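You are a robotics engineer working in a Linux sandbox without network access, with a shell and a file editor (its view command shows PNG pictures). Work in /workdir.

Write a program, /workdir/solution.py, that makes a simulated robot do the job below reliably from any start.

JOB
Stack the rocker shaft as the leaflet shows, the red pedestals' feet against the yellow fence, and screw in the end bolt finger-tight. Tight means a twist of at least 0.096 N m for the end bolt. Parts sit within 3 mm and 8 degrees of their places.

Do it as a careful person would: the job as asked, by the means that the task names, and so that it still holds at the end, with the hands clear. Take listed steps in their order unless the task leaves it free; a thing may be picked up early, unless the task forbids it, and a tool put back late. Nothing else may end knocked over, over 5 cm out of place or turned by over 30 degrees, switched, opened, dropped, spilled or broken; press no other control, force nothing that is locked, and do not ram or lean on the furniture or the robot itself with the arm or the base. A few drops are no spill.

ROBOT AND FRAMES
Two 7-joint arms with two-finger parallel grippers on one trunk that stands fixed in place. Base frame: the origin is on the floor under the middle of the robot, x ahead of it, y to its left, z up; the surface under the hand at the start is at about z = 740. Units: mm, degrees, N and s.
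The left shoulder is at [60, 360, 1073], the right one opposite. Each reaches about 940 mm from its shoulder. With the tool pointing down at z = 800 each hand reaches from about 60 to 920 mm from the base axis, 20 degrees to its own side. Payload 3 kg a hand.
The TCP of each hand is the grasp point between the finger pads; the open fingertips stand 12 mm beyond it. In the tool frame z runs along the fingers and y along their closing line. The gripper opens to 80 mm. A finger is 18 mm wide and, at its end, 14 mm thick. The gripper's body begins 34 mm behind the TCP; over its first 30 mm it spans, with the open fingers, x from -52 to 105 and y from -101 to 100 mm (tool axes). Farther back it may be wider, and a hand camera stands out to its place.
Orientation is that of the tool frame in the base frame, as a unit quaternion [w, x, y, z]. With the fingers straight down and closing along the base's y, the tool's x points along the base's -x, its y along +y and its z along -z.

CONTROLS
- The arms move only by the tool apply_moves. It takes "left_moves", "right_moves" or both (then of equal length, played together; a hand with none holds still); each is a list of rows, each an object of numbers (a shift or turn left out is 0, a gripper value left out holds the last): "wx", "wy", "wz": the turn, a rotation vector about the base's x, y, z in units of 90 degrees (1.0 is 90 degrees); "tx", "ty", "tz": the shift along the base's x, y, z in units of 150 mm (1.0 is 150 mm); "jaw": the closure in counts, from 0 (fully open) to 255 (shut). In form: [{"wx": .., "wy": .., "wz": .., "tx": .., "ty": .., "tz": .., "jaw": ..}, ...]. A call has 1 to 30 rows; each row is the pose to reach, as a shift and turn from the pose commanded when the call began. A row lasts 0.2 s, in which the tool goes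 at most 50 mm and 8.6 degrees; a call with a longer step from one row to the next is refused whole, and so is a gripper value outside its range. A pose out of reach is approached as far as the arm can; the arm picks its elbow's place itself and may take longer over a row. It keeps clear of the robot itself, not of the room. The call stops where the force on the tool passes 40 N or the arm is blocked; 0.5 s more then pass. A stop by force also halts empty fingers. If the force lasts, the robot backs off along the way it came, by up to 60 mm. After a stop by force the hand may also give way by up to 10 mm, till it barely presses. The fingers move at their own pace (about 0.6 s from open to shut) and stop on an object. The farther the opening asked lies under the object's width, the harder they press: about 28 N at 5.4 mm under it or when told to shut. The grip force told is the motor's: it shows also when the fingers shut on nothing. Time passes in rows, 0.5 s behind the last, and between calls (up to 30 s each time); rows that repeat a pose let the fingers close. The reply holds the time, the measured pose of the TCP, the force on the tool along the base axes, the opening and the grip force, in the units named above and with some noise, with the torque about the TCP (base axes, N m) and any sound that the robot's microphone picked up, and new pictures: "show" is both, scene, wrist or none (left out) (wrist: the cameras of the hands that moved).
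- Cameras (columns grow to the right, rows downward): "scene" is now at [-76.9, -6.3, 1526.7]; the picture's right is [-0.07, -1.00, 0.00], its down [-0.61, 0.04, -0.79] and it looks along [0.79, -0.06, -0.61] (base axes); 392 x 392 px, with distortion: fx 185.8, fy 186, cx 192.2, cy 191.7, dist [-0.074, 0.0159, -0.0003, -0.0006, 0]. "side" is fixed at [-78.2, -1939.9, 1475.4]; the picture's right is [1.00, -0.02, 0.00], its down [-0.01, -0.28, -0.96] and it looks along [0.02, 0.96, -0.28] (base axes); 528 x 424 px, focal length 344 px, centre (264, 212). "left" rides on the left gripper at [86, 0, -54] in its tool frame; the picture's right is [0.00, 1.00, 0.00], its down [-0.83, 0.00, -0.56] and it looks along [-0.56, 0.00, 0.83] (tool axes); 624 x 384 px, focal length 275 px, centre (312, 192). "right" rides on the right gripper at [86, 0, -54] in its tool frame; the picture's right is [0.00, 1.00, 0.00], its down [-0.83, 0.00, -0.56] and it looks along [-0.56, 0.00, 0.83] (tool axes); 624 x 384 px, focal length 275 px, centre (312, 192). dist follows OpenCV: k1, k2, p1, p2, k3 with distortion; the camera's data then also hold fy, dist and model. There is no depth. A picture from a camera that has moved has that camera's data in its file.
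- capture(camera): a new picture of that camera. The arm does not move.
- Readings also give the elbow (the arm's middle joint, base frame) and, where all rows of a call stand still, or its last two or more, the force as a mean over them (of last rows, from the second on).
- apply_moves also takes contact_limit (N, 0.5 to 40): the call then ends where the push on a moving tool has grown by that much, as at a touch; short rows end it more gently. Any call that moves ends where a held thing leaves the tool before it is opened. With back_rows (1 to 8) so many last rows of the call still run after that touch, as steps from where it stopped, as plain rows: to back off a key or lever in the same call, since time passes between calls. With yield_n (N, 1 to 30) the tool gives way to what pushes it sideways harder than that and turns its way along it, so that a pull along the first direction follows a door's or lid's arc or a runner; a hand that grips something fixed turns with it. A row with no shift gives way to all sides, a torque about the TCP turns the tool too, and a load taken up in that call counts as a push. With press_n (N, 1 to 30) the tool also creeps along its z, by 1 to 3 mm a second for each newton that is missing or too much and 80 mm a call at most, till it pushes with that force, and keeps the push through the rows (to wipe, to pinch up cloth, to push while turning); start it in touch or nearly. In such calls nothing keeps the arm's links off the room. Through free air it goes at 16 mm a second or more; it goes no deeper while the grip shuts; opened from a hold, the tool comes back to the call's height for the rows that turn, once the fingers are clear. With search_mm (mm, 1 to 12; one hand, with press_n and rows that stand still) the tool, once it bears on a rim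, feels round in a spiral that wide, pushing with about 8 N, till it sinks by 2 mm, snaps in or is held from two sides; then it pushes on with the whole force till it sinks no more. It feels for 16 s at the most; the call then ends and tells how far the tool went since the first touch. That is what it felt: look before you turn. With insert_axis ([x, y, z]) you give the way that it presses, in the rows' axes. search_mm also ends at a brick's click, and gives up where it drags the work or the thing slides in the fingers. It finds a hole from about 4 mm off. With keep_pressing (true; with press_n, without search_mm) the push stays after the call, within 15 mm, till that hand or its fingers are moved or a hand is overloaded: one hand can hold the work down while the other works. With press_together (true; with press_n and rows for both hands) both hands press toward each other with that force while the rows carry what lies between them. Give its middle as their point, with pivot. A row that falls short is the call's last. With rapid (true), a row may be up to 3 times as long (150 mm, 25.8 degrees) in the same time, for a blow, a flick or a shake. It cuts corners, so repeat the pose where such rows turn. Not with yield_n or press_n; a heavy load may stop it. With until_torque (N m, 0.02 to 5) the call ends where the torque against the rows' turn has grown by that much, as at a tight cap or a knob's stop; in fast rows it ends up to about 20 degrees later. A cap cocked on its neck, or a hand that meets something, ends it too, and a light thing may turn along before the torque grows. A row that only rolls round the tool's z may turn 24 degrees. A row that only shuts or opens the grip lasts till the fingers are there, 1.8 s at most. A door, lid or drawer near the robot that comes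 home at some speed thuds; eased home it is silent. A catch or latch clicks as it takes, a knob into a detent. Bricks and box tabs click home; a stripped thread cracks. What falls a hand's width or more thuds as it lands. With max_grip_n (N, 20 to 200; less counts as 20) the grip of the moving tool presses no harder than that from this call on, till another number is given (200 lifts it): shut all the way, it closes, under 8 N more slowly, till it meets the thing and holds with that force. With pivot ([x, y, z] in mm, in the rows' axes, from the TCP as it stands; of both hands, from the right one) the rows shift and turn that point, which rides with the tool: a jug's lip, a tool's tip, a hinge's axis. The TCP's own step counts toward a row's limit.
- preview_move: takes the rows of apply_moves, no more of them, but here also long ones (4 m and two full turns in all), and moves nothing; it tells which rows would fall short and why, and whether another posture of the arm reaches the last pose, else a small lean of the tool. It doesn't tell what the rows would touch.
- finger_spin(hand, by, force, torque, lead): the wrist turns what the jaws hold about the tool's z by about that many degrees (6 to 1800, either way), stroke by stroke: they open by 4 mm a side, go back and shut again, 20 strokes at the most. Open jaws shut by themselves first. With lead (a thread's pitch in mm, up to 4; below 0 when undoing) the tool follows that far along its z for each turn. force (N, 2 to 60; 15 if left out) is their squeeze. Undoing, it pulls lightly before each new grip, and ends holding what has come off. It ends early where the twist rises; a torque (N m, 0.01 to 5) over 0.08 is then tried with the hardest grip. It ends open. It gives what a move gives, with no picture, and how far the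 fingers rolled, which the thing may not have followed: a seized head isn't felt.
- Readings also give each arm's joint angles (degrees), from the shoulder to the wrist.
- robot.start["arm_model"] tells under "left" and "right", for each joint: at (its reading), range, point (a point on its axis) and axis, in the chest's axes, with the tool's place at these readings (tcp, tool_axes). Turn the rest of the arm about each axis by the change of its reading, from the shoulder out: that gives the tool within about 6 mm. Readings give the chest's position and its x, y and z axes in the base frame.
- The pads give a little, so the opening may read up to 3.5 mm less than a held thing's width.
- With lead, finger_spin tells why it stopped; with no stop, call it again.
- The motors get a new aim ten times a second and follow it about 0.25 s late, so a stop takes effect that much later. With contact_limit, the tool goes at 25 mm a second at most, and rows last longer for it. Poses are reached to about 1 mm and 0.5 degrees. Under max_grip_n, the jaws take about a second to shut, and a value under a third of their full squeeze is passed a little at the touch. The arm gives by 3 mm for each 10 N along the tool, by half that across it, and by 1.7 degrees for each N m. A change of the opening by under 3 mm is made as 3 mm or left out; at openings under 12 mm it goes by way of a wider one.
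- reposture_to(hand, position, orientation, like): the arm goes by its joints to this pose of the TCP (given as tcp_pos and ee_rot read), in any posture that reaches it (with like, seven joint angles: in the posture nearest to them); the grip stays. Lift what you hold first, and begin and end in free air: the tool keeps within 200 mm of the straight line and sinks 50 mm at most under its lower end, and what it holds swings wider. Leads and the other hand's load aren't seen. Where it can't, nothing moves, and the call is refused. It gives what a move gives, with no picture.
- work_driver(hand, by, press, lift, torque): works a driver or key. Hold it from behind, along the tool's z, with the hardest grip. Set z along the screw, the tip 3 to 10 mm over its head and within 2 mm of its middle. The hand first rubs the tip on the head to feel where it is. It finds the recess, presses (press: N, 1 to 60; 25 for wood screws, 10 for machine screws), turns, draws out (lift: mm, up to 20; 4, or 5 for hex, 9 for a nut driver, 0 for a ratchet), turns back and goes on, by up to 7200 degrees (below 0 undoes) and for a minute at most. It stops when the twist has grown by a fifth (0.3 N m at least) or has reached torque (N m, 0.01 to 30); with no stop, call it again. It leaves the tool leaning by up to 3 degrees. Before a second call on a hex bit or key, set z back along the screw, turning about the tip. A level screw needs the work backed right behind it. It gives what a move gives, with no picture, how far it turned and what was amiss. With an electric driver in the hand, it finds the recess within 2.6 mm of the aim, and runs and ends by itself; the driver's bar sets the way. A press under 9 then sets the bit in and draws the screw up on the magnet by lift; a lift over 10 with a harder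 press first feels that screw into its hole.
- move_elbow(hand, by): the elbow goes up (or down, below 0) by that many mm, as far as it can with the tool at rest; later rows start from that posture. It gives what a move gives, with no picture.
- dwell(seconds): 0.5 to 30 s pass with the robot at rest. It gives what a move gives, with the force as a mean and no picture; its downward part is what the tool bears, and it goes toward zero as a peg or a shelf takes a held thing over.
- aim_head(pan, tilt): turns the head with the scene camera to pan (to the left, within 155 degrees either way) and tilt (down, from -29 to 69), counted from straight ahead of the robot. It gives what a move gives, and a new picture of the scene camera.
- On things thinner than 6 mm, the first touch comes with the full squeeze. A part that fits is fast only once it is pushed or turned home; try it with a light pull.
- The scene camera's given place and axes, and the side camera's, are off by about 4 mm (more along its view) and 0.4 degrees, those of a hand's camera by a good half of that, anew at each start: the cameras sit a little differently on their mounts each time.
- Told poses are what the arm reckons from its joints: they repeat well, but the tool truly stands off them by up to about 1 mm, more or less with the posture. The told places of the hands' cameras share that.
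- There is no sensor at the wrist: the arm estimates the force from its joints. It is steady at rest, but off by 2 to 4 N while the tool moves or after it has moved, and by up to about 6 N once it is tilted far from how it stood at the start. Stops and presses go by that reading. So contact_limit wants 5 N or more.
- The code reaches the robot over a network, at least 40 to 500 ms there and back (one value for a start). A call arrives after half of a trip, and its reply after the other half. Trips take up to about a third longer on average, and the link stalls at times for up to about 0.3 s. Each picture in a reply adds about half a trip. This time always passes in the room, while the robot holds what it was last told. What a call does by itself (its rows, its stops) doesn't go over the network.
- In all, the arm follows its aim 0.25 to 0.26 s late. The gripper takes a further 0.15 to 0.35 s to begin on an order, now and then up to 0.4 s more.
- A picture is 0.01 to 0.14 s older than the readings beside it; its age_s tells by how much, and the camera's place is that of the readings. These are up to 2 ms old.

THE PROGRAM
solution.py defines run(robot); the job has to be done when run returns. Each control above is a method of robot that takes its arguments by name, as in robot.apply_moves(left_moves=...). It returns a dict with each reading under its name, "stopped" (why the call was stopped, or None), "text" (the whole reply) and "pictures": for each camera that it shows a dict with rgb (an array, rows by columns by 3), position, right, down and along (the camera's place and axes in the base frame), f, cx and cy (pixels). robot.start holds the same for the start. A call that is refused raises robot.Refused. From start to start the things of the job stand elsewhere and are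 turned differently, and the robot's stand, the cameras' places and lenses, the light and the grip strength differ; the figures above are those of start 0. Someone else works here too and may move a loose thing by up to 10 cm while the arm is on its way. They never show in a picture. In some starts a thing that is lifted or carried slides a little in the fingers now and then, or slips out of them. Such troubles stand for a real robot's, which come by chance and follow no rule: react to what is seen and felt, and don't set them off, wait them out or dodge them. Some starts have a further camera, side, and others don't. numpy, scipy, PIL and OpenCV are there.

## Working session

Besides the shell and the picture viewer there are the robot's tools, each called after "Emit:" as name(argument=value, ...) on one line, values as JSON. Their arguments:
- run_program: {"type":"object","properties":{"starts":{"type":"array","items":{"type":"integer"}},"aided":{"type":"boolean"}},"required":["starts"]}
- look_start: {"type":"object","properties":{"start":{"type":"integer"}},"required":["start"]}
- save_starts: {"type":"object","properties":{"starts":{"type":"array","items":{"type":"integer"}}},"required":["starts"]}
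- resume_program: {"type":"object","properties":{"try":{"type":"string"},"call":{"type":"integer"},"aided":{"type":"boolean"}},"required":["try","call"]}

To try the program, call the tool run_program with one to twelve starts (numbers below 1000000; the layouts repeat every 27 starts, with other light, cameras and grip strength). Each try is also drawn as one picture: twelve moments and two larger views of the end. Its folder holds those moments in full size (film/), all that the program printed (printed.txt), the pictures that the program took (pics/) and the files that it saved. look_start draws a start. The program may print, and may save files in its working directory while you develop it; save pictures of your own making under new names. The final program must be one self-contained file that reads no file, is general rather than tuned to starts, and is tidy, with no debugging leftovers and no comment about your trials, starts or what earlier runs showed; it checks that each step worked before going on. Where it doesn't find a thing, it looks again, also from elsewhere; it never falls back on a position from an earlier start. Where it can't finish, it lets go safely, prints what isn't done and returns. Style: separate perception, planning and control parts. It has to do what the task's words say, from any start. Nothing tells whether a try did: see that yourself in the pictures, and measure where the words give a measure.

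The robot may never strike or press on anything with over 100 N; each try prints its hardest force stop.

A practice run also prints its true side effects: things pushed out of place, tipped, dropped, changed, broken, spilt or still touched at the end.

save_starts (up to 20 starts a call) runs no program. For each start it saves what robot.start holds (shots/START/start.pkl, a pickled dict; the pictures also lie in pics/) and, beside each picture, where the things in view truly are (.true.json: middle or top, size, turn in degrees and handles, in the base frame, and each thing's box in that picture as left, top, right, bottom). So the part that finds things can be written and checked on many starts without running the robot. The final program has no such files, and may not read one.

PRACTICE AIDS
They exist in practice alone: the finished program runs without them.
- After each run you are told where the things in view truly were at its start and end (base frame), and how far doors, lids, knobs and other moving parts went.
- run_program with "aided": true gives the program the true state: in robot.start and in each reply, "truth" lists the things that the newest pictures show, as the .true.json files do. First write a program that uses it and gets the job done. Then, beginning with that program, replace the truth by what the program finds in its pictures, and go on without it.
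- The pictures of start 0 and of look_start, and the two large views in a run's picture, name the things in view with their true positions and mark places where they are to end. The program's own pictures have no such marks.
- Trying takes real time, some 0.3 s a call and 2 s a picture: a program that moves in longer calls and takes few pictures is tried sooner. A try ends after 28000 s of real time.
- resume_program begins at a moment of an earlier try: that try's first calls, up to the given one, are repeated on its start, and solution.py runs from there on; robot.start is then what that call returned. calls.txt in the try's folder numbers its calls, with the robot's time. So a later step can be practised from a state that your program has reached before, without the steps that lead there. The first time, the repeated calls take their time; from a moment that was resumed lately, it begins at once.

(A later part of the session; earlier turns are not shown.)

```bash
cd /workdir && wc -l src/*.py && cat build.sh
```

```text
   119 src/a_base.py
   152 src/b_parts.py
   211 src/c_view.py
    86 src/d_fit.py
   277 src/e_find.py
    64 src/e_look.py
   140 src/f_reach.py
   469 src/g_plan.py
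    94 src/h_arm.py
   432 src/i_task.py
  2044 total
#!/bin/bash
cd /workdir; cat src/*.py "$@" > solution.py; cat src/*.py > sol.py
```

```bash
cd /workdir && cat src/a_base.py src/b_parts.py
```

```text
"""Stack a rocker shaft as its leaflet shows and screw in the end bolt.

Each part is found with the hand cameras, picked up and threaded onto the top of the shaft.  The hand
then swings round the part, which the shaft keeps level, until it reaches in from the front, and so
can take the part all the way down to its seat.

Units are mm, degrees and N.  A hand pose is [x, y, z, yaw, pitch, roll]: with no angle the fingers
point down and the camera is on the robot's side; a negative pitch swings the camera upward, and a
roll lifts one finger above the other.
"""
from contextlib import suppress
from copy import copy
from dataclasses import dataclass, replace
from functools import cached_property
from itertools import chain, islice, product

import cv2
import numpy as np
from scipy.optimize import least_squares, minimize
from scipy.spatial import ConvexHull, cKDTree
from scipy.spatial.transform import Rotation

# ======================================================================================================
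# Geometry
# ======================================================================================================

HANDS = ("left", "right")
UP = np.array([0.0, 0.0, 1.0])


def rot_x(angle):
    c, s = np.cos(np.radians(angle)), np.sin(np.radians(angle))
    return np.array([[1, 0, 0], [0, c, -s], [0, s, c]])


def rot_y(angle):
    c, s = np.cos(np.radians(angle)), np.sin(np.radians(angle))
    return np.array([[c, 0, s], [0, 1, 0], [-s, 0, c]])


def rot_z(angle):
    c, s = np.cos(np.radians(angle)), np.sin(np.radians(angle))
    return np.array([[c, -s, 0], [s, c, 0], [0, 0, 1]])


def wrap(angle):
    return (angle + 180) % 360 - 180


def tool_axes(yaw, pitch, roll):
    return rot_z(yaw) @ rot_x(roll) @ rot_y(180 - pitch)


def hand_pose(point, angles, at=(0, 0, 0)):
    """The hand pose that puts the tool-frame point `at` on `point`."""
    return np.r_[np.asarray(point, float) - tool_axes(*angles) @ np.asarray(at, float), angles]


def tool_point(pose, at):
    return pose[:3] + np.asarray(at, float) @ tool_axes(*pose[3:]).T


def unit(vector):
    return np.asarray(vector, float) / np.linalg.norm(vector)


def at_height(pose, z):
    return np.r_[pose[:2], z, pose[3:]]


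def moved(pose, shift):
    return np.r_[pose[:3] + shift, pose[3:]]


def between(start, end, step, turn, about=(0, 0, 0)):
    """Poses from `start` (left out) to `end`, the tool-frame point `about` going in a straight line."""
    a, b = tool_point(start, about), tool_point(end, about)
    angles = end[3:] - start[3:]
    count = int(np.ceil(max(np.linalg.norm(b - a) / step, np.abs(angles).sum() / turn, 1)))
    return [hand_pose(a + (b - a) * k, start[3:] + angles * k, about) for k in np.arange(1, count + 1) / count]


def circle(radius, count=24):
    """A regular polygon whose sides touch the circle."""
    angles = np.arange(count) * 2 * np.pi / count
    return radius / np.cos(np.pi / count) * np.c_[np.cos(angles), np.sin(angles)]


def rectangle(x0, x1, y0, y1):
    return np.array([[x0, y0], [x1, y0], [x1, y1], [x0, y1]], float)


def prism(outline, bottom, top):
    return np.vstack([np.c_[outline, np.full(len(outline), z)] for z in (bottom, top)])


def grid(*axes):
    return np.stack(np.meshgrid(*axes, indexing="ij"), -1).reshape(-1, len(axes)).astype(float)


def span(reach, step):
    return np.arange(-reach, reach + step / 2, step)


def along_outline(outline, z, spacing, closed=True):
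    """Points on a level outline, with their tangents."""
    corners = np.c_[np.asarray(outline, float), np.full(len(outline), z)]
    points, tangents = [], []
    for a, b in zip(corners, np.roll(corners, -1, 0) if closed else corners[1:]):
        length = np.linalg.norm(b - a)
        count = max(1, round(length / spacing))
        points.append(a + (np.arange(count)[:, None] + 0.5) / count * (b - a))
        tangents.append(np.tile((b - a) / length, (count, 1)))
    return np.vstack(points), np.vstack(tangents)


def joined(*pieces):
    return tuple(np.concatenate(column) for column in zip(*pieces))


# ======================================================================================================
# The parts, the stand and the leaflet's order
# ======================================================================================================

TABLE = 740.0
BORE_RADIUS = 7.1


@dataclass(frozen=True, eq=False)
class Kind:
    """A kind of thing.  Its frame has the origin under the bore and is turned as it sits in the stack."""
    name: str
    colour: str
    height: float
    slabs: tuple        # level prisms: outline (anticlockwise), bottom, top
    rods: tuple = ()    # level cylinders: one end, the other, radius
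    bore: float = BORE_RADIUS
    round: bool = False
    falls: tuple = ()   # the other ways in which it can lie: tilt, spin
    sure: float = 0.42  # from this score on, a match of its edges leaves no doubt

    @cached_property
    def hulls(self):
        return [ConvexHull(outline).equations for outline, _, _ in self.slabs]

    @cached_property
    def corners(self):
        rods = [np.add(end, radius * way) for *ends, radius in self.rods for end in ends for way in np.r_[np.eye(3), -np.eye(3)]
                if abs(way @ np.subtract(*ends)) < 1e-6]
        return np.vstack([prism(*slab) for slab in self.slabs] + rods + [[0, 0, 0], [0, 0, self.height]])

    @cached_property
    def cloud(self):
        """Points all over its surface."""
        pieces = [self.corners]
        for hull, (outline, bottom, top) in zip(self.hulls, self.slabs):
            heights = np.linspace(bottom, top, 2 + int((top - bottom) / 12))
            inner = grid(*(np.arange(low, high, 8) for low, high in zip(outline.min(0), outline.max(0))))
            inner = inner[(inner @ hull[:, :2].T + hull[:, 2]).max(1) < 0]
            pieces += [along_outline(outline, z, 4)[0] for z in heights] + [prism(inner, bottom, top)]
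        return np.vstack(pieces)

    @cached_property
    def rims(self):
        return [along_outline(outline, top, 2.5) for outline, _, top in self.slabs]


def disc(name, colour, radius, height, chamfer):
    return Kind(name, colour, height, ((circle(radius), chamfer, height - chamfer),), round=True)


ROCKER_TAIL = np.array([[-8.8, -9], [-2.2, -35.8], [3.9, -38.9], [8.6, -33.9], [6.2, -27.6], [9, -9]])
ROCKER_ARM = np.array([[8.7, 9], [5.2, 20], [-5.2, 20], [-8.7, 9]])
ROCKER_RODS = (((-5.5, 24, 7), (5.5, 24, 7), 4.4), ((6, 24, 7), (14, 24, 7), 2), ((-16, 24, 7), (-11, 24, 7), 2),
               ((-10.5, 24, 7), (-6, 24, 7), 4.8))
HEXAGON = circle(1, 6)[::-1, ::-1]
PEDESTAL_NOSE = 13 * np.array([[np.cos(angle), np.sin(angle)] for angle in np.radians(np.linspace(104, 256, 11))])

BLACK_ROCKER = Kind("black rocker", "any", 14, ((circle(12.45), 0.8, 13.2), (ROCKER_TAIL, 2.2, 11.8), (ROCKER_ARM, 2.7, 11.3)),
                    ROCKER_RODS, bore=6.8, falls=((180, 180), (90, 180), (90, 0)))
SILVER_ROCKER = replace(BLACK_ROCKER, name="silver rocker")
PEDESTAL = Kind("red pedestal", "red", 18, ((np.r_[PEDESTAL_NOSE, [[23, -19], [30, -19], [30, 19], [23, 19]]], 0, 18),),
                falls=((90, 0), (90, 103.8)), sure=0.62)
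BANJO = Kind("brass banjo", "brass", 10, ((circle(13.45), 0.7, 9.3),),
             (((-19, 0, 5), (-14, 0, 5), 4.4), ((-28.5, 0, 5), (-20, 0, 5), 2.8)))
SPRING = replace(disc("blue spring", "blue", 10.3, 20, 1.2), bore=7.4, falls=((90, 0),))
RING = disc("copper ring", "copper", 11.5, 5, 0.7)
WASHER = disc("black washer", "grey", 14, 4, 0.5)
BOLT = Kind("end bolt", "grey", 22, ((circle(11.8), 9.8, 12.2), (HEXAGON * 8.3, 12.2, 20.6), (HEXAGON * 7.2, 21.85, 21.9)),
            (((0, 0, 3), (0, 0, 9.5), 3.8), ((0, 0, 0), (0, 0, 2.5), 2.3)), bore=0, falls=((109, 0), (44, 0), (44, 20), (44, 40), (180, 0)), sure=0.39)
RACK = Kind("rack", "wood", 12, ((rectangle(-24, 24, -98, 98), 0, 12),), bore=0)
RACK_TOP = 14.0
PEGS = np.array([[0, y, 24.0] for y in (-75, -25, 25, 75)])  # where the rack carries a part

HALF_STACK = (BLACK_ROCKER, PEDESTAL, SILVER_ROCKER, SPRING, SILVER_ROCKER, PEDESTAL, BLACK_ROCKER)
STACK = (*HALF_STACK, RING, BANJO, RING, *HALF_STACK, WASHER)

# The stand, about the shaft's axis with x toward the fence; heights are above the table.
SHAFT_RADIUS, SHAFT_TOP, COLLAR_TOP, FENCE_TOP, PLATE_TOP = 7.0, 282.0, 34.0, 270.0, 8.0
PLATE = rectangle(-59, 59, -59, 59)
FENCE = rectangle(30.5, 38, -20, 20)
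LEAFLET_HEIGHT, LEAFLET_LEAN = 275.0, 0.56  # it leans back by this much for each mm up
SHAFT_END = Kind("shaft", "grey", 0, ((circle(SHAFT_RADIUS), -1.3, -1.2),), (((0, 0, -30), (0, 0, -2), SHAFT_RADIUS),), bore=4.0)
STAND = Kind("stand", "grey", FENCE_TOP, ((PLATE, 0, PLATE_TOP), (FENCE, PLATE_TOP, FENCE_TOP - 1)), bore=0)
# All that the hand must keep clear of on the stand and on the rack.
STAND_BULK = Kind("stand", "grey", SHAFT_TOP, (
    *STAND.slabs, (circle(SHAFT_RADIUS, 8), 0, SHAFT_TOP), (rectangle(-28, 30, -27, 27), 0, 29), (rectangle(38, 59, -4, 4), 0, 70),
    *((circle(6, 6) + corner, 0, 14) for corner in 0.82 * PLATE)))
RACK_BULK = Kind("rack", "wood", RACK_TOP, ((RACK.slabs[0][0], 0, RACK_TOP), *((circle(8, 8) + peg[:2], 0, 28) for peg in PEGS)))


@dataclass(eq=False)
class Thing:
    kind: Kind
    place: np.ndarray
    yaw: float = 0.0
    tilt: float = 0.0
    spin: float = 0.0

    @property
    def axes(self):
        return rot_z(self.yaw) @ rot_y(self.tilt) @ rot_z(self.spin)

    @property
    def middle(self):
        return self.world(self.kind.height / 2 * UP)

    @property
    def floor(self):
        return round(self.world(self.kind.corners)[:, 2].min())

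    @property
    def spot(self):
        return np.r_[self.middle[:2], self.floor]

    @property
    def upright(self):
        return abs(self.tilt) < 25

    @property
    def leaning(self):
        """Whether it is the bolt, resting on its tip and its flange."""
        return self.kind is BOLT and 25 < self.tilt < 70

    @property
    def on_its_head(self):
        return self.kind is BOLT and self.tilt > 170

    def world(self, points):
        return np.asarray(points, float) @ self.axes.T + self.place


def resting(kind, spot, yaw, tilt=0.0, spin=0.0):
    """A thing that lies with its middle over this spot."""
    thing = Thing(kind, np.zeros(3), yaw, tilt, spin) if tilt else Thing(kind, np.zeros(3), wrap(yaw + spin))
    return replace(thing, place=spot - np.r_[thing.middle[:2], thing.world(kind.corners)[:, 2].min()])


@dataclass
class Scene:
    """What is known of the table."""
    stand: Thing
    shaft_ends: dict             # where each hand finds the middle of the shaft's end
    stack: list                  # what sits on the shaft
    things: list = None          # what lies about
    leaflets: np.ndarray = None  # points along their feet
    spots: np.ndarray = None     # places on the table top, well away from its edges

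    @property
    def seat(self):
        return TABLE + COLLAR_TOP + sum(thing.kind.height for thing in self.stack)
```

```bash
cd /workdir && cat src/c_view.py src/d_fit.py src/e_look.py
```

```text
# ======================================================================================================
# Perception: pictures and the fitting of edges
# ======================================================================================================

CAMERA_TILT = 34.2
CAMERA_PLACE = np.array([85.3, 0.0, -53.8])
CAMERA_AXES = rot_y(-CAMERA_TILT) @ rot_z(90)

# Corners of a finger in the tool frame, y counted outward from the face of its pad.
FINGER_CORNERS = np.array([[8.39, 9.35, 10.61], [8.5, 9.41, -4.97], [8.8, 8.04, -5.01], [-8.5, 7.86, -5.1],
                           [-8.78, 0.13, -4.64], [6.98, -0.18, 11.52], [8.44, 14.38, 10.54],
                           [8.38, 14.48, -2.82], [9.98, 25.52, -21.84]])
FINGER_EDGES = ((0, 1), (2, 3), (3, 4), (5, 0), (7, 6), (8, 7))
# Boxes that hold one finger, as (x, y, z) ranges in the same measure.
FINGER_BOXES = (((-9, 9), (0, 14.5), (-5, 12)), ((-10, 10), (7.5, 21), (-14, -3)), ((-11, 11), (7.5, 26.5), (-34, -14)))


def ramp(value, low, high):
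    return np.clip((value - low) / (high - low), 0, 1)


class View:
    """A picture of a hand camera, with the place of its hand and the colour classes of its pixels."""

    def __init__(self, reply, hand, mount_error):
        picture = reply["pictures"][hand]
        told = np.stack([picture["right"], picture["down"], picture["along"]], 1)
        self.axes = Rotation.from_matrix(told @ CAMERA_AXES.T).as_matrix()
        self.tcp = np.array(reply[hand + "_tcp_pos"], float)
        self.opening = reply[hand + "_grip_width"]
        self.focal = picture["f"]
        self.centre = np.array([picture["cx"], picture["cy"]]) - 0.5
        self.mount_error = mount_error
        self.rgb = np.asarray(picture["rgb"], np.float32)
        self.size = np.array(self.rgb.shape[1::-1])
        red, green, blue = np.log(cv2.GaussianBlur(self.rgb, (0, 0), 0.8) + 6).transpose(2, 0, 1)
        purple, warm = (red + blue) / 2 - green, (red - blue) / 2
        table = (purple < -0.08) & (np.abs(warm + 0.04) < 0.2)
        table |= not table.any()
        self.purple, self.warm = purple - np.median(purple[table]), warm - np.median(warm[table])
        self.light = green - np.median(green[table])

    def colour(self, name):
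        """How far each pixel, from 0 to 1, has this colour; measured against the green of the table."""
        purple, warm = self.purple, self.warm
        if name == "red":
            return ramp(purple, 0.18, 0.32)
        if name == "blue":
            return ramp(warm, -0.12, -0.3)
        if name == "yellow":
            return ramp(warm, 0.16, 0.32) * ramp(purple, 0.1, 0.03)
        if name == "brass":
            return ramp(warm, 0.14, 0.28) * ramp(purple, 0.26, 0.18)
        if name == "copper":
            return ramp(warm, 0.16, 0.28) * ramp(purple, 0.05, 0.12) * ramp(purple, 0.31, 0.24)
        if name == "wood":
            return ramp(warm, 0.16, 0.28) * ramp(purple, 0.0, 0.06) * ramp(purple, 0.35, 0.25)
        if name == "grey":
            return ramp(purple, 0.04, 0.1) * ramp(np.abs(warm - 0.04), 0.26, 0.16)
        return np.maximum(ramp(purple, 0.04, 0.1), ramp(np.abs(warm), 0.14, 0.28))

    @cached_property
    def clear(self):
        """The pixels that no finger covers."""
        return self.finger_mask() == 0

    @cached_property
    def contrast(self):
        """Channels in which a step tells an edge: lightness, and with more weight the hue."""
        return np.dstack([self.light, 2.5 * self.purple, 1.5 * self.warm]).astype(np.float32)

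    @cached_property
    def grain(self):
        """For each pixel the direction across its edge, as cosine and sine of twice the angle; 0 if it is plain."""
        smooth = cv2.GaussianBlur(self.contrast, (0, 0), 0.7)
        across, down = (cv2.Sobel(smooth, -1, *order) / 8 for order in ((1, 0), (0, 1)))
        parts = (across * across - down * down).sum(2), (2 * across * down).sum(2)
        strength = np.hypot(*parts)
        return [part * self.clear / (strength + 0.04 * np.sqrt(strength) + 0.001) for part in parts]

    def as_from(self, pose):
        """This picture as if the hand had taken it at another pose, which is all one to what it holds."""
        view = copy(self)
        view.tcp, view.axes = pose[:3], tool_axes(*pose[3:])
        return view

    @property
    def eye(self):
        return self.tcp + self.axes @ (CAMERA_PLACE + CAMERA_AXES @ self.mount_error[:3])

    def project_tool(self, points, error=None):
        error = self.mount_error if error is None else error
        axes = CAMERA_AXES @ Rotation.from_rotvec(error[3:], degrees=True).as_matrix()
        local = (points - CAMERA_PLACE - CAMERA_AXES @ error[:3]) @ axes
        return self.centre + self.focal * local[..., :2] / np.maximum(local[..., 2:], 1)

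    def project(self, points):
        return self.project_tool((points - self.tcp) @ self.axes)

    def blank(self):
        return np.zeros(self.rgb.shape[:2], np.uint8)

    def fill(self, mask, pixels, value=1):
        hull = cv2.convexHull(np.round(np.clip(pixels, -3000, 3000) * 8).astype(np.int32))
        cv2.fillConvexPoly(mask, hull, value, shift=3)

    def finger_mask(self, grow=1.0):
        mask = self.blank()
        for side, box in product((-1, 1), FINGER_BOXES):
            corners = grid(*(np.array(box) + [-grow, grow])) + [0, self.opening / 2, 0]
            self.fill(mask, self.project_tool(corners * [1, side, 1]))
        return mask

    def lookup(self, image, pixels):
        """The image's values at these pixels; zero outside it."""
        cols, rows = np.moveaxis(np.round(pixels).astype(int), -1, 0)
        inside = (cols >= 0) & (cols < self.size[0]) & (rows >= 0) & (rows < self.size[1])
        return image[rows * inside, cols * inside] * inside


def normals_of(pixels, ahead):
    tangent = ahead - pixels
    tangent /= np.linalg.norm(tangent, axis=-1, keepdims=True) + 1e-9
    return np.stack([-tangent[..., 1], tangent[..., 0]], -1)


def find_edges(image, pixels, normals, reach):
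    """The offset along each normal of the strongest step near it, and the height of that step.

    In an image of one channel only steps that rise along the normal count."""
    offsets = span(reach + 1, 0.25)
    sideways = normals[:, ::-1] * [1, -1]
    spots = pixels[:, None] + offsets[:, None] * normals[:, None]
    profile = np.mean([cv2.remap(image, (spots + k * sideways[:, None]).astype(np.float32), None, cv2.INTER_CUBIC,
                                 borderMode=cv2.BORDER_REPLICATE) for k in (-1, 0, 1)], 0)
    steps = profile[:, 8:] - profile[:, :-8]
    steps = np.linalg.norm(steps, axis=2) if steps.ndim == 3 else steps
    offsets = offsets[4:-4]
    best = np.argmax(steps * (1 - 0.4 * (offsets / reach) ** 2), 1)
    rows = np.arange(len(pixels))
    for _ in range(3):
        best = np.clip(best, 1, len(offsets) - 2)
        best += np.argmax([steps[rows, best + k] for k in (-1, 0, 1)], 0) - 1
    peak = (best > 0) & (best < len(offsets) - 1)
    best = np.clip(best, 1, len(offsets) - 2)
    before, top, after = (steps[rows, best + k] for k in (-1, 0, 1))
    fine = np.clip(0.5 * (before - after) / np.minimum(before - 2 * top + after, -1e-6), -1, 1)
    return offsets[best] + 0.25 * fine, top * peak


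def fit_edges(images, model, guess, spread, reaches, least_step, noise=0.3, usable=None):
    """Fit the parameters of `model`, which gives for each image its edge pixels and pixels just ahead of them.

    `spread` tells how far each parameter may stray from the guess."""
    guess = np.array(guess, float)
    params = guess
    for reach in reaches:
        found = []
        for k, (image, (pixels, ahead)) in enumerate(zip(images, model(params))):
            normals = normals_of(pixels, ahead)
            offset, height = find_edges(image, pixels, normals, reach)
            seen = np.all((pixels > 2) & (pixels < np.array(image.shape[1::-1]) - 3), 1)
            if usable is not None:
                seen &= usable(k, pixels)
            found.append((pixels + offset[:, None] * normals, normals, seen & (height > least_step)))

        def misses(x):
            return np.concatenate([((pixels - spots) * normals).sum(1)[good]
                                   for (pixels, _), (spots, normals, good) in zip(model(x), found)])

        def residuals(x):
            miss = misses(x) / (noise * max(1, reach / 2))
            return np.r_[np.sign(miss) * np.sqrt(2 * np.log1p(miss * miss / 2)), (x - guess) / spread]

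        params = least_squares(residuals, params, x_scale=spread, max_nfev=12).x
    return params


def finger_edges(opening):
    """Points on the edges of both fingers and points just ahead, the brighter side to their right."""
    shares = np.linspace(0.15, 0.85, 8)[:, None]
    points, ahead = [], []
    for side, (a, b) in product((-1, 1), FINGER_EDGES):
        a, b = ((FINGER_CORNERS[k] + [0, opening / 2, 0]) * [1, side, 1] for k in (a, b))
        points.append(a + shares * (b - a))
        ahead.append(points[-1] - side * 0.01 * (b - a))
    return np.vstack(points), np.vstack(ahead)


def calibrate_mount(views):
    """How a camera truly sits on its hand (shift and turn in its own axes), from where it sees the fingers."""
    images = [np.ascontiguousarray(view.rgb[..., 1]) for view in views]
    edges = [finger_edges(view.opening) for view in views]

    def model(error):
        return [tuple(view.project_tool(p, error) for p in pair) for view, pair in zip(views, edges)]

    slopes = [[cv2.Sobel(cv2.GaussianBlur(image, (0, 0), 1.5), -1, *order) for order in ((1, 0), (0, 1))]
              for image in images]
    shifts = grid(span(24, 1), span(24, 1))
    trials = []
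    for depth in span(14, 1):
        score = 0
        for view, (across, down), (pixels, ahead) in zip(views, slopes, model(np.array([0, 0, depth, 0, 0, 0]))):
            normals, spots = normals_of(pixels, ahead), pixels + shifts[:, None]
            rise = view.lookup(across, spots) * normals[:, 0] + view.lookup(down, spots) * normals[:, 1]
            score = score + np.tanh(rise / 80).sum(1)
        trials.append((score.max(), *(-shifts[score.argmax()] * (90 - depth) / views[0].focal), depth, 0, 0, 0))
    return fit_edges(images, model, max(trials)[1:], np.array([3, 3, 6, 0.1, 0.1, 0.1]), (3, 3, 1.5, 1.5), 8, 0.15)


# ======================================================================================================
# Perception: the exact pose of one thing
# ======================================================================================================


def hidden(kind, points, eye):
    """Which points the thing itself covers, all in the thing's frame."""
    rays = (eye - points) / np.linalg.norm(eye - points, axis=1, keepdims=True)
    spots = points[:, None] + np.array([0.3, 1.5, 3, 5, 8, 12, 17])[:, None] * rays[:, None]
    covered = np.zeros(spots.shape[:2], bool)
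    for hull, (_, bottom, top) in zip(kind.hulls, kind.slabs):
        inside = (spots[..., :2] @ hull[:, :2].T + hull[:, 2]).max(-1) < -0.3
        covered |= inside & (spots[..., 2] > bottom - 0.01) & (spots[..., 2] < top + 0.01)
    return covered.any(1)


def visible_edges(thing, eye):
    """Points on the edges that a camera at `eye` sees of the thing, and their tangents, in the thing's frame."""
    eye = (eye - thing.place) @ thing.axes
    kind, pieces = thing.kind, []
    for (points, tangents), (outline, bottom, top) in zip(kind.rims, kind.slabs):
        facing = np.cross(eye - points, tangents)[:, 2] > 0
        for z, open_to_eye in ((top, eye[2] > top), (bottom, eye[2] < bottom)):
            shown = facing | open_to_eye
            pieces.append((points[shown] + (z - top) * UP, tangents[shown]))
        sides = np.roll(outline, -1, 0) - outline
        unit_sides = sides / np.linalg.norm(sides, axis=1, keepdims=True)
        facing = (eye[0] - outline[:, 0]) * sides[:, 1] > (eye[1] - outline[:, 1]) * sides[:, 0]
        sharp = (unit_sides * np.roll(unit_sides, 1, 0)).sum(1) < 0.55
        for corner in outline[(facing != np.roll(facing, 1)) | facing & sharp]:
            if (top - bottom) * np.linalg.norm(eye[:2] - corner) > 3 * abs(eye[2]):
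                heights = np.arange(bottom + 1.5, top - 1, max(2.5, (top - bottom) / 30))
                pieces.append((np.r_[corner, 0] + heights[:, None] * UP, np.tile(UP, (len(heights), 1))))
    if kind.bore:
        pieces.append(along_outline(circle(kind.bore), kind.slabs[0][2 if eye[2] > 0 else 1], 2.5))
    for start, end, radius in kind.rods:
        start, axis = np.array(start, float), np.subtract(end, start)
        across = np.cross(axis, eye - start)
        shares = np.linspace(0.15, 0.85, max(3, int(np.linalg.norm(axis) / 2)))[:, None]
        for side in (-radius, radius):
            pieces.append((start + shares * axis + side * across / np.linalg.norm(across),
                           np.tile(axis / np.linalg.norm(axis), (len(shares), 1))))
    points, tangents = joined(*pieces)
    shown = ~hidden(kind, points, eye)
    return points[shown], tangents[shown]


def match_thing(views, guess, shifts, yaws=(0,), spins=(0,)):
    """Of these changes to the guessed pose, the one whose edges lie best on those of the pictures."""
    best = (-np.inf, guess)
    for yaw, spin in product(yaws, spins):
        thing, score = replace(guess, yaw=guess.yaw + yaw, spin=guess.spin + spin), 0
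        for view in views:
            points, tangents = visible_edges(thing, view.eye)
            normals = normals_of(*(view.project(thing.world(p)) for p in (points, points + 0.1 * tangents)))
            pixels = view.project(thing.world(points) + shifts[:, None])
            doubled = np.c_[normals[:, 0] ** 2 - normals[:, 1] ** 2, 2 * normals[:, 0] * normals[:, 1]]
            score = score + sum(view.lookup(image, pixels) * share for image, share in zip(view.grain, doubled.T)).mean(1)
        if score.max() > best[0]:
            best = (score.max(), replace(thing, place=thing.place + shifts[score.argmax()]))
    return best[1], best[0] / len(views)


def colour_share(views, thing):
    """How much of the thing has its colour in these pictures."""
    points = thing.middle + 0.85 * (thing.world(thing.kind.cloud) - thing.middle)
    shown, clear = np.sum([[view.lookup(image, view.project(points)).sum() for image in (view.colour(thing.kind.colour) * view.clear, view.clear)]
                           for view in views], 0)
    return shown / max(clear, 1)


def fit_thing(views, guess, spread):
    """Fine pose of a thing; `spread` tells how far x, y, z, yaw and spin may stray."""
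    edges = [visible_edges(guess, view.eye) for view in views]

    def posed(change):
        return replace(guess, place=guess.place + change[:3], yaw=guess.yaw + change[3], spin=guess.spin + change[4])

    def model(change):
        thing = posed(change)
        return [(view.project(thing.world(points)), view.project(thing.world(points + 0.1 * tangents)))
                for view, (points, tangents) in zip(views, edges)]

    return posed(fit_edges([view.contrast for view in views], model, np.zeros(5), np.array(spread, float), (3, 1.5, 1.5), 0.08,
                           usable=lambda k, pixels: views[k].lookup(views[k].clear, pixels)))


# ======================================================================================================
# Perception: close looks at a part on the table, in the hand and on the shaft
# ======================================================================================================

SEEN = 0.3  # under this score, close views don't show a thing


def table_spots(surroundings):
    """Places on the table top, well away from its edges."""
    cells = np.argwhere(~grown(surroundings, 75)[::10, ::10]) * 10
    return np.c_[MAP_CORNER + MAP_CELL * cells, np.full(len(cells), TABLE)]


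def on_table(views, thing):
    """The exact pose of a thing that should lie about there; None if it doesn't."""
    kind = thing.kind
    trials = [confirm(views, thing)]
    if trials[0][1] < kind.sure + 0.1 or not thing.upright or kind is BOLT:
        trials.append(any_pose(views, kind, thing.spot))
    elif kind.slabs is BLACK_ROCKER.slabs:  # upside down it looks much the same
        trials.append(confirm(views, resting(kind, trials[0][0].spot, trials[0][0].yaw + 180, *kind.falls[0])))
    found, score = likeliest(views, trials)[0]
    if kind is BOLT and found.upright:
        found.yaw = thing.yaw + wrap(6 * (found.yaw - thing.yaw)) / 6
    found = fit_thing(views, found, (2, 2, 0.01, 4, 6 if found.leaning else 0.001))
    if found.on_its_head:
        found.yaw = thing.yaw
    return found if score > SEEN else None


def in_hand(gripped, view, expected):
    """The pose of a held part, by how its edges have moved since the picture of the grip; None if they aren't found."""
    points, tangents = visible_edges(expected, gripped.eye)
    normals = normals_of(*(gripped.project(expected.world(p)) for p in (points, points + 0.1 * tangents)))
    band, doubled = span(4, 1)[:, None, None] * normals, (normals[:, 0] ** 2 - normals[:, 1] ** 2, 2 * normals.prod(1))
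    centre = expected.middle

    def posed(change):
        thing = replace(expected, yaw=expected.yaw + change[3], tilt=expected.tilt + change[4])
        return replace(thing, place=thing.place + centre - thing.middle + change[:3])

    def profiles(picture, change):
        pixels = (picture.project(posed(change).world(points)) + band).astype(np.float32)
        strength = sum(cv2.remap(image.astype(np.float32), pixels, None, cv2.INTER_LINEAR) * share
                       for image, share in zip(picture.grain, doubled))
        return unit((strength - strength.mean(0)).ravel())

    def cost(change):
        return 0.02 * np.log1p(np.sum((change / [1, 0.7, 2, 4, 5]) ** 2)) - before @ profiles(view, change)

    before = profiles(gripped, np.zeros(5))
    rough = min(grid([-2, 0, 2], [0], np.arange(-8, 3), span(6, 6), span(20, 4)), key=cost)
    simplex = rough + np.r_[np.zeros((1, 5)), np.diag([0.6, 0.4, 0.6, 2, 2])]
    best = minimize(cost, rough, method="Nelder-Mead", options=dict(initial_simplex=simplex, xatol=0.05, fatol=0.001))
    return posed(best.x) if -best.fun > SEEN else None


def on_shaft(view, target):
    """The height and turn of the part that went onto the shaft last; None if it isn't seen."""
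    yaws = [0] if target.kind.round else span(45, 3)
    found, score = match_thing([view], target, grid(span(1, 1), span(1, 1), np.arange(-2, 12)), yaws)
    return fit_thing([view], found, (0.7, 0.7, 2, 4, 0.01)) if score > SEEN else None
```

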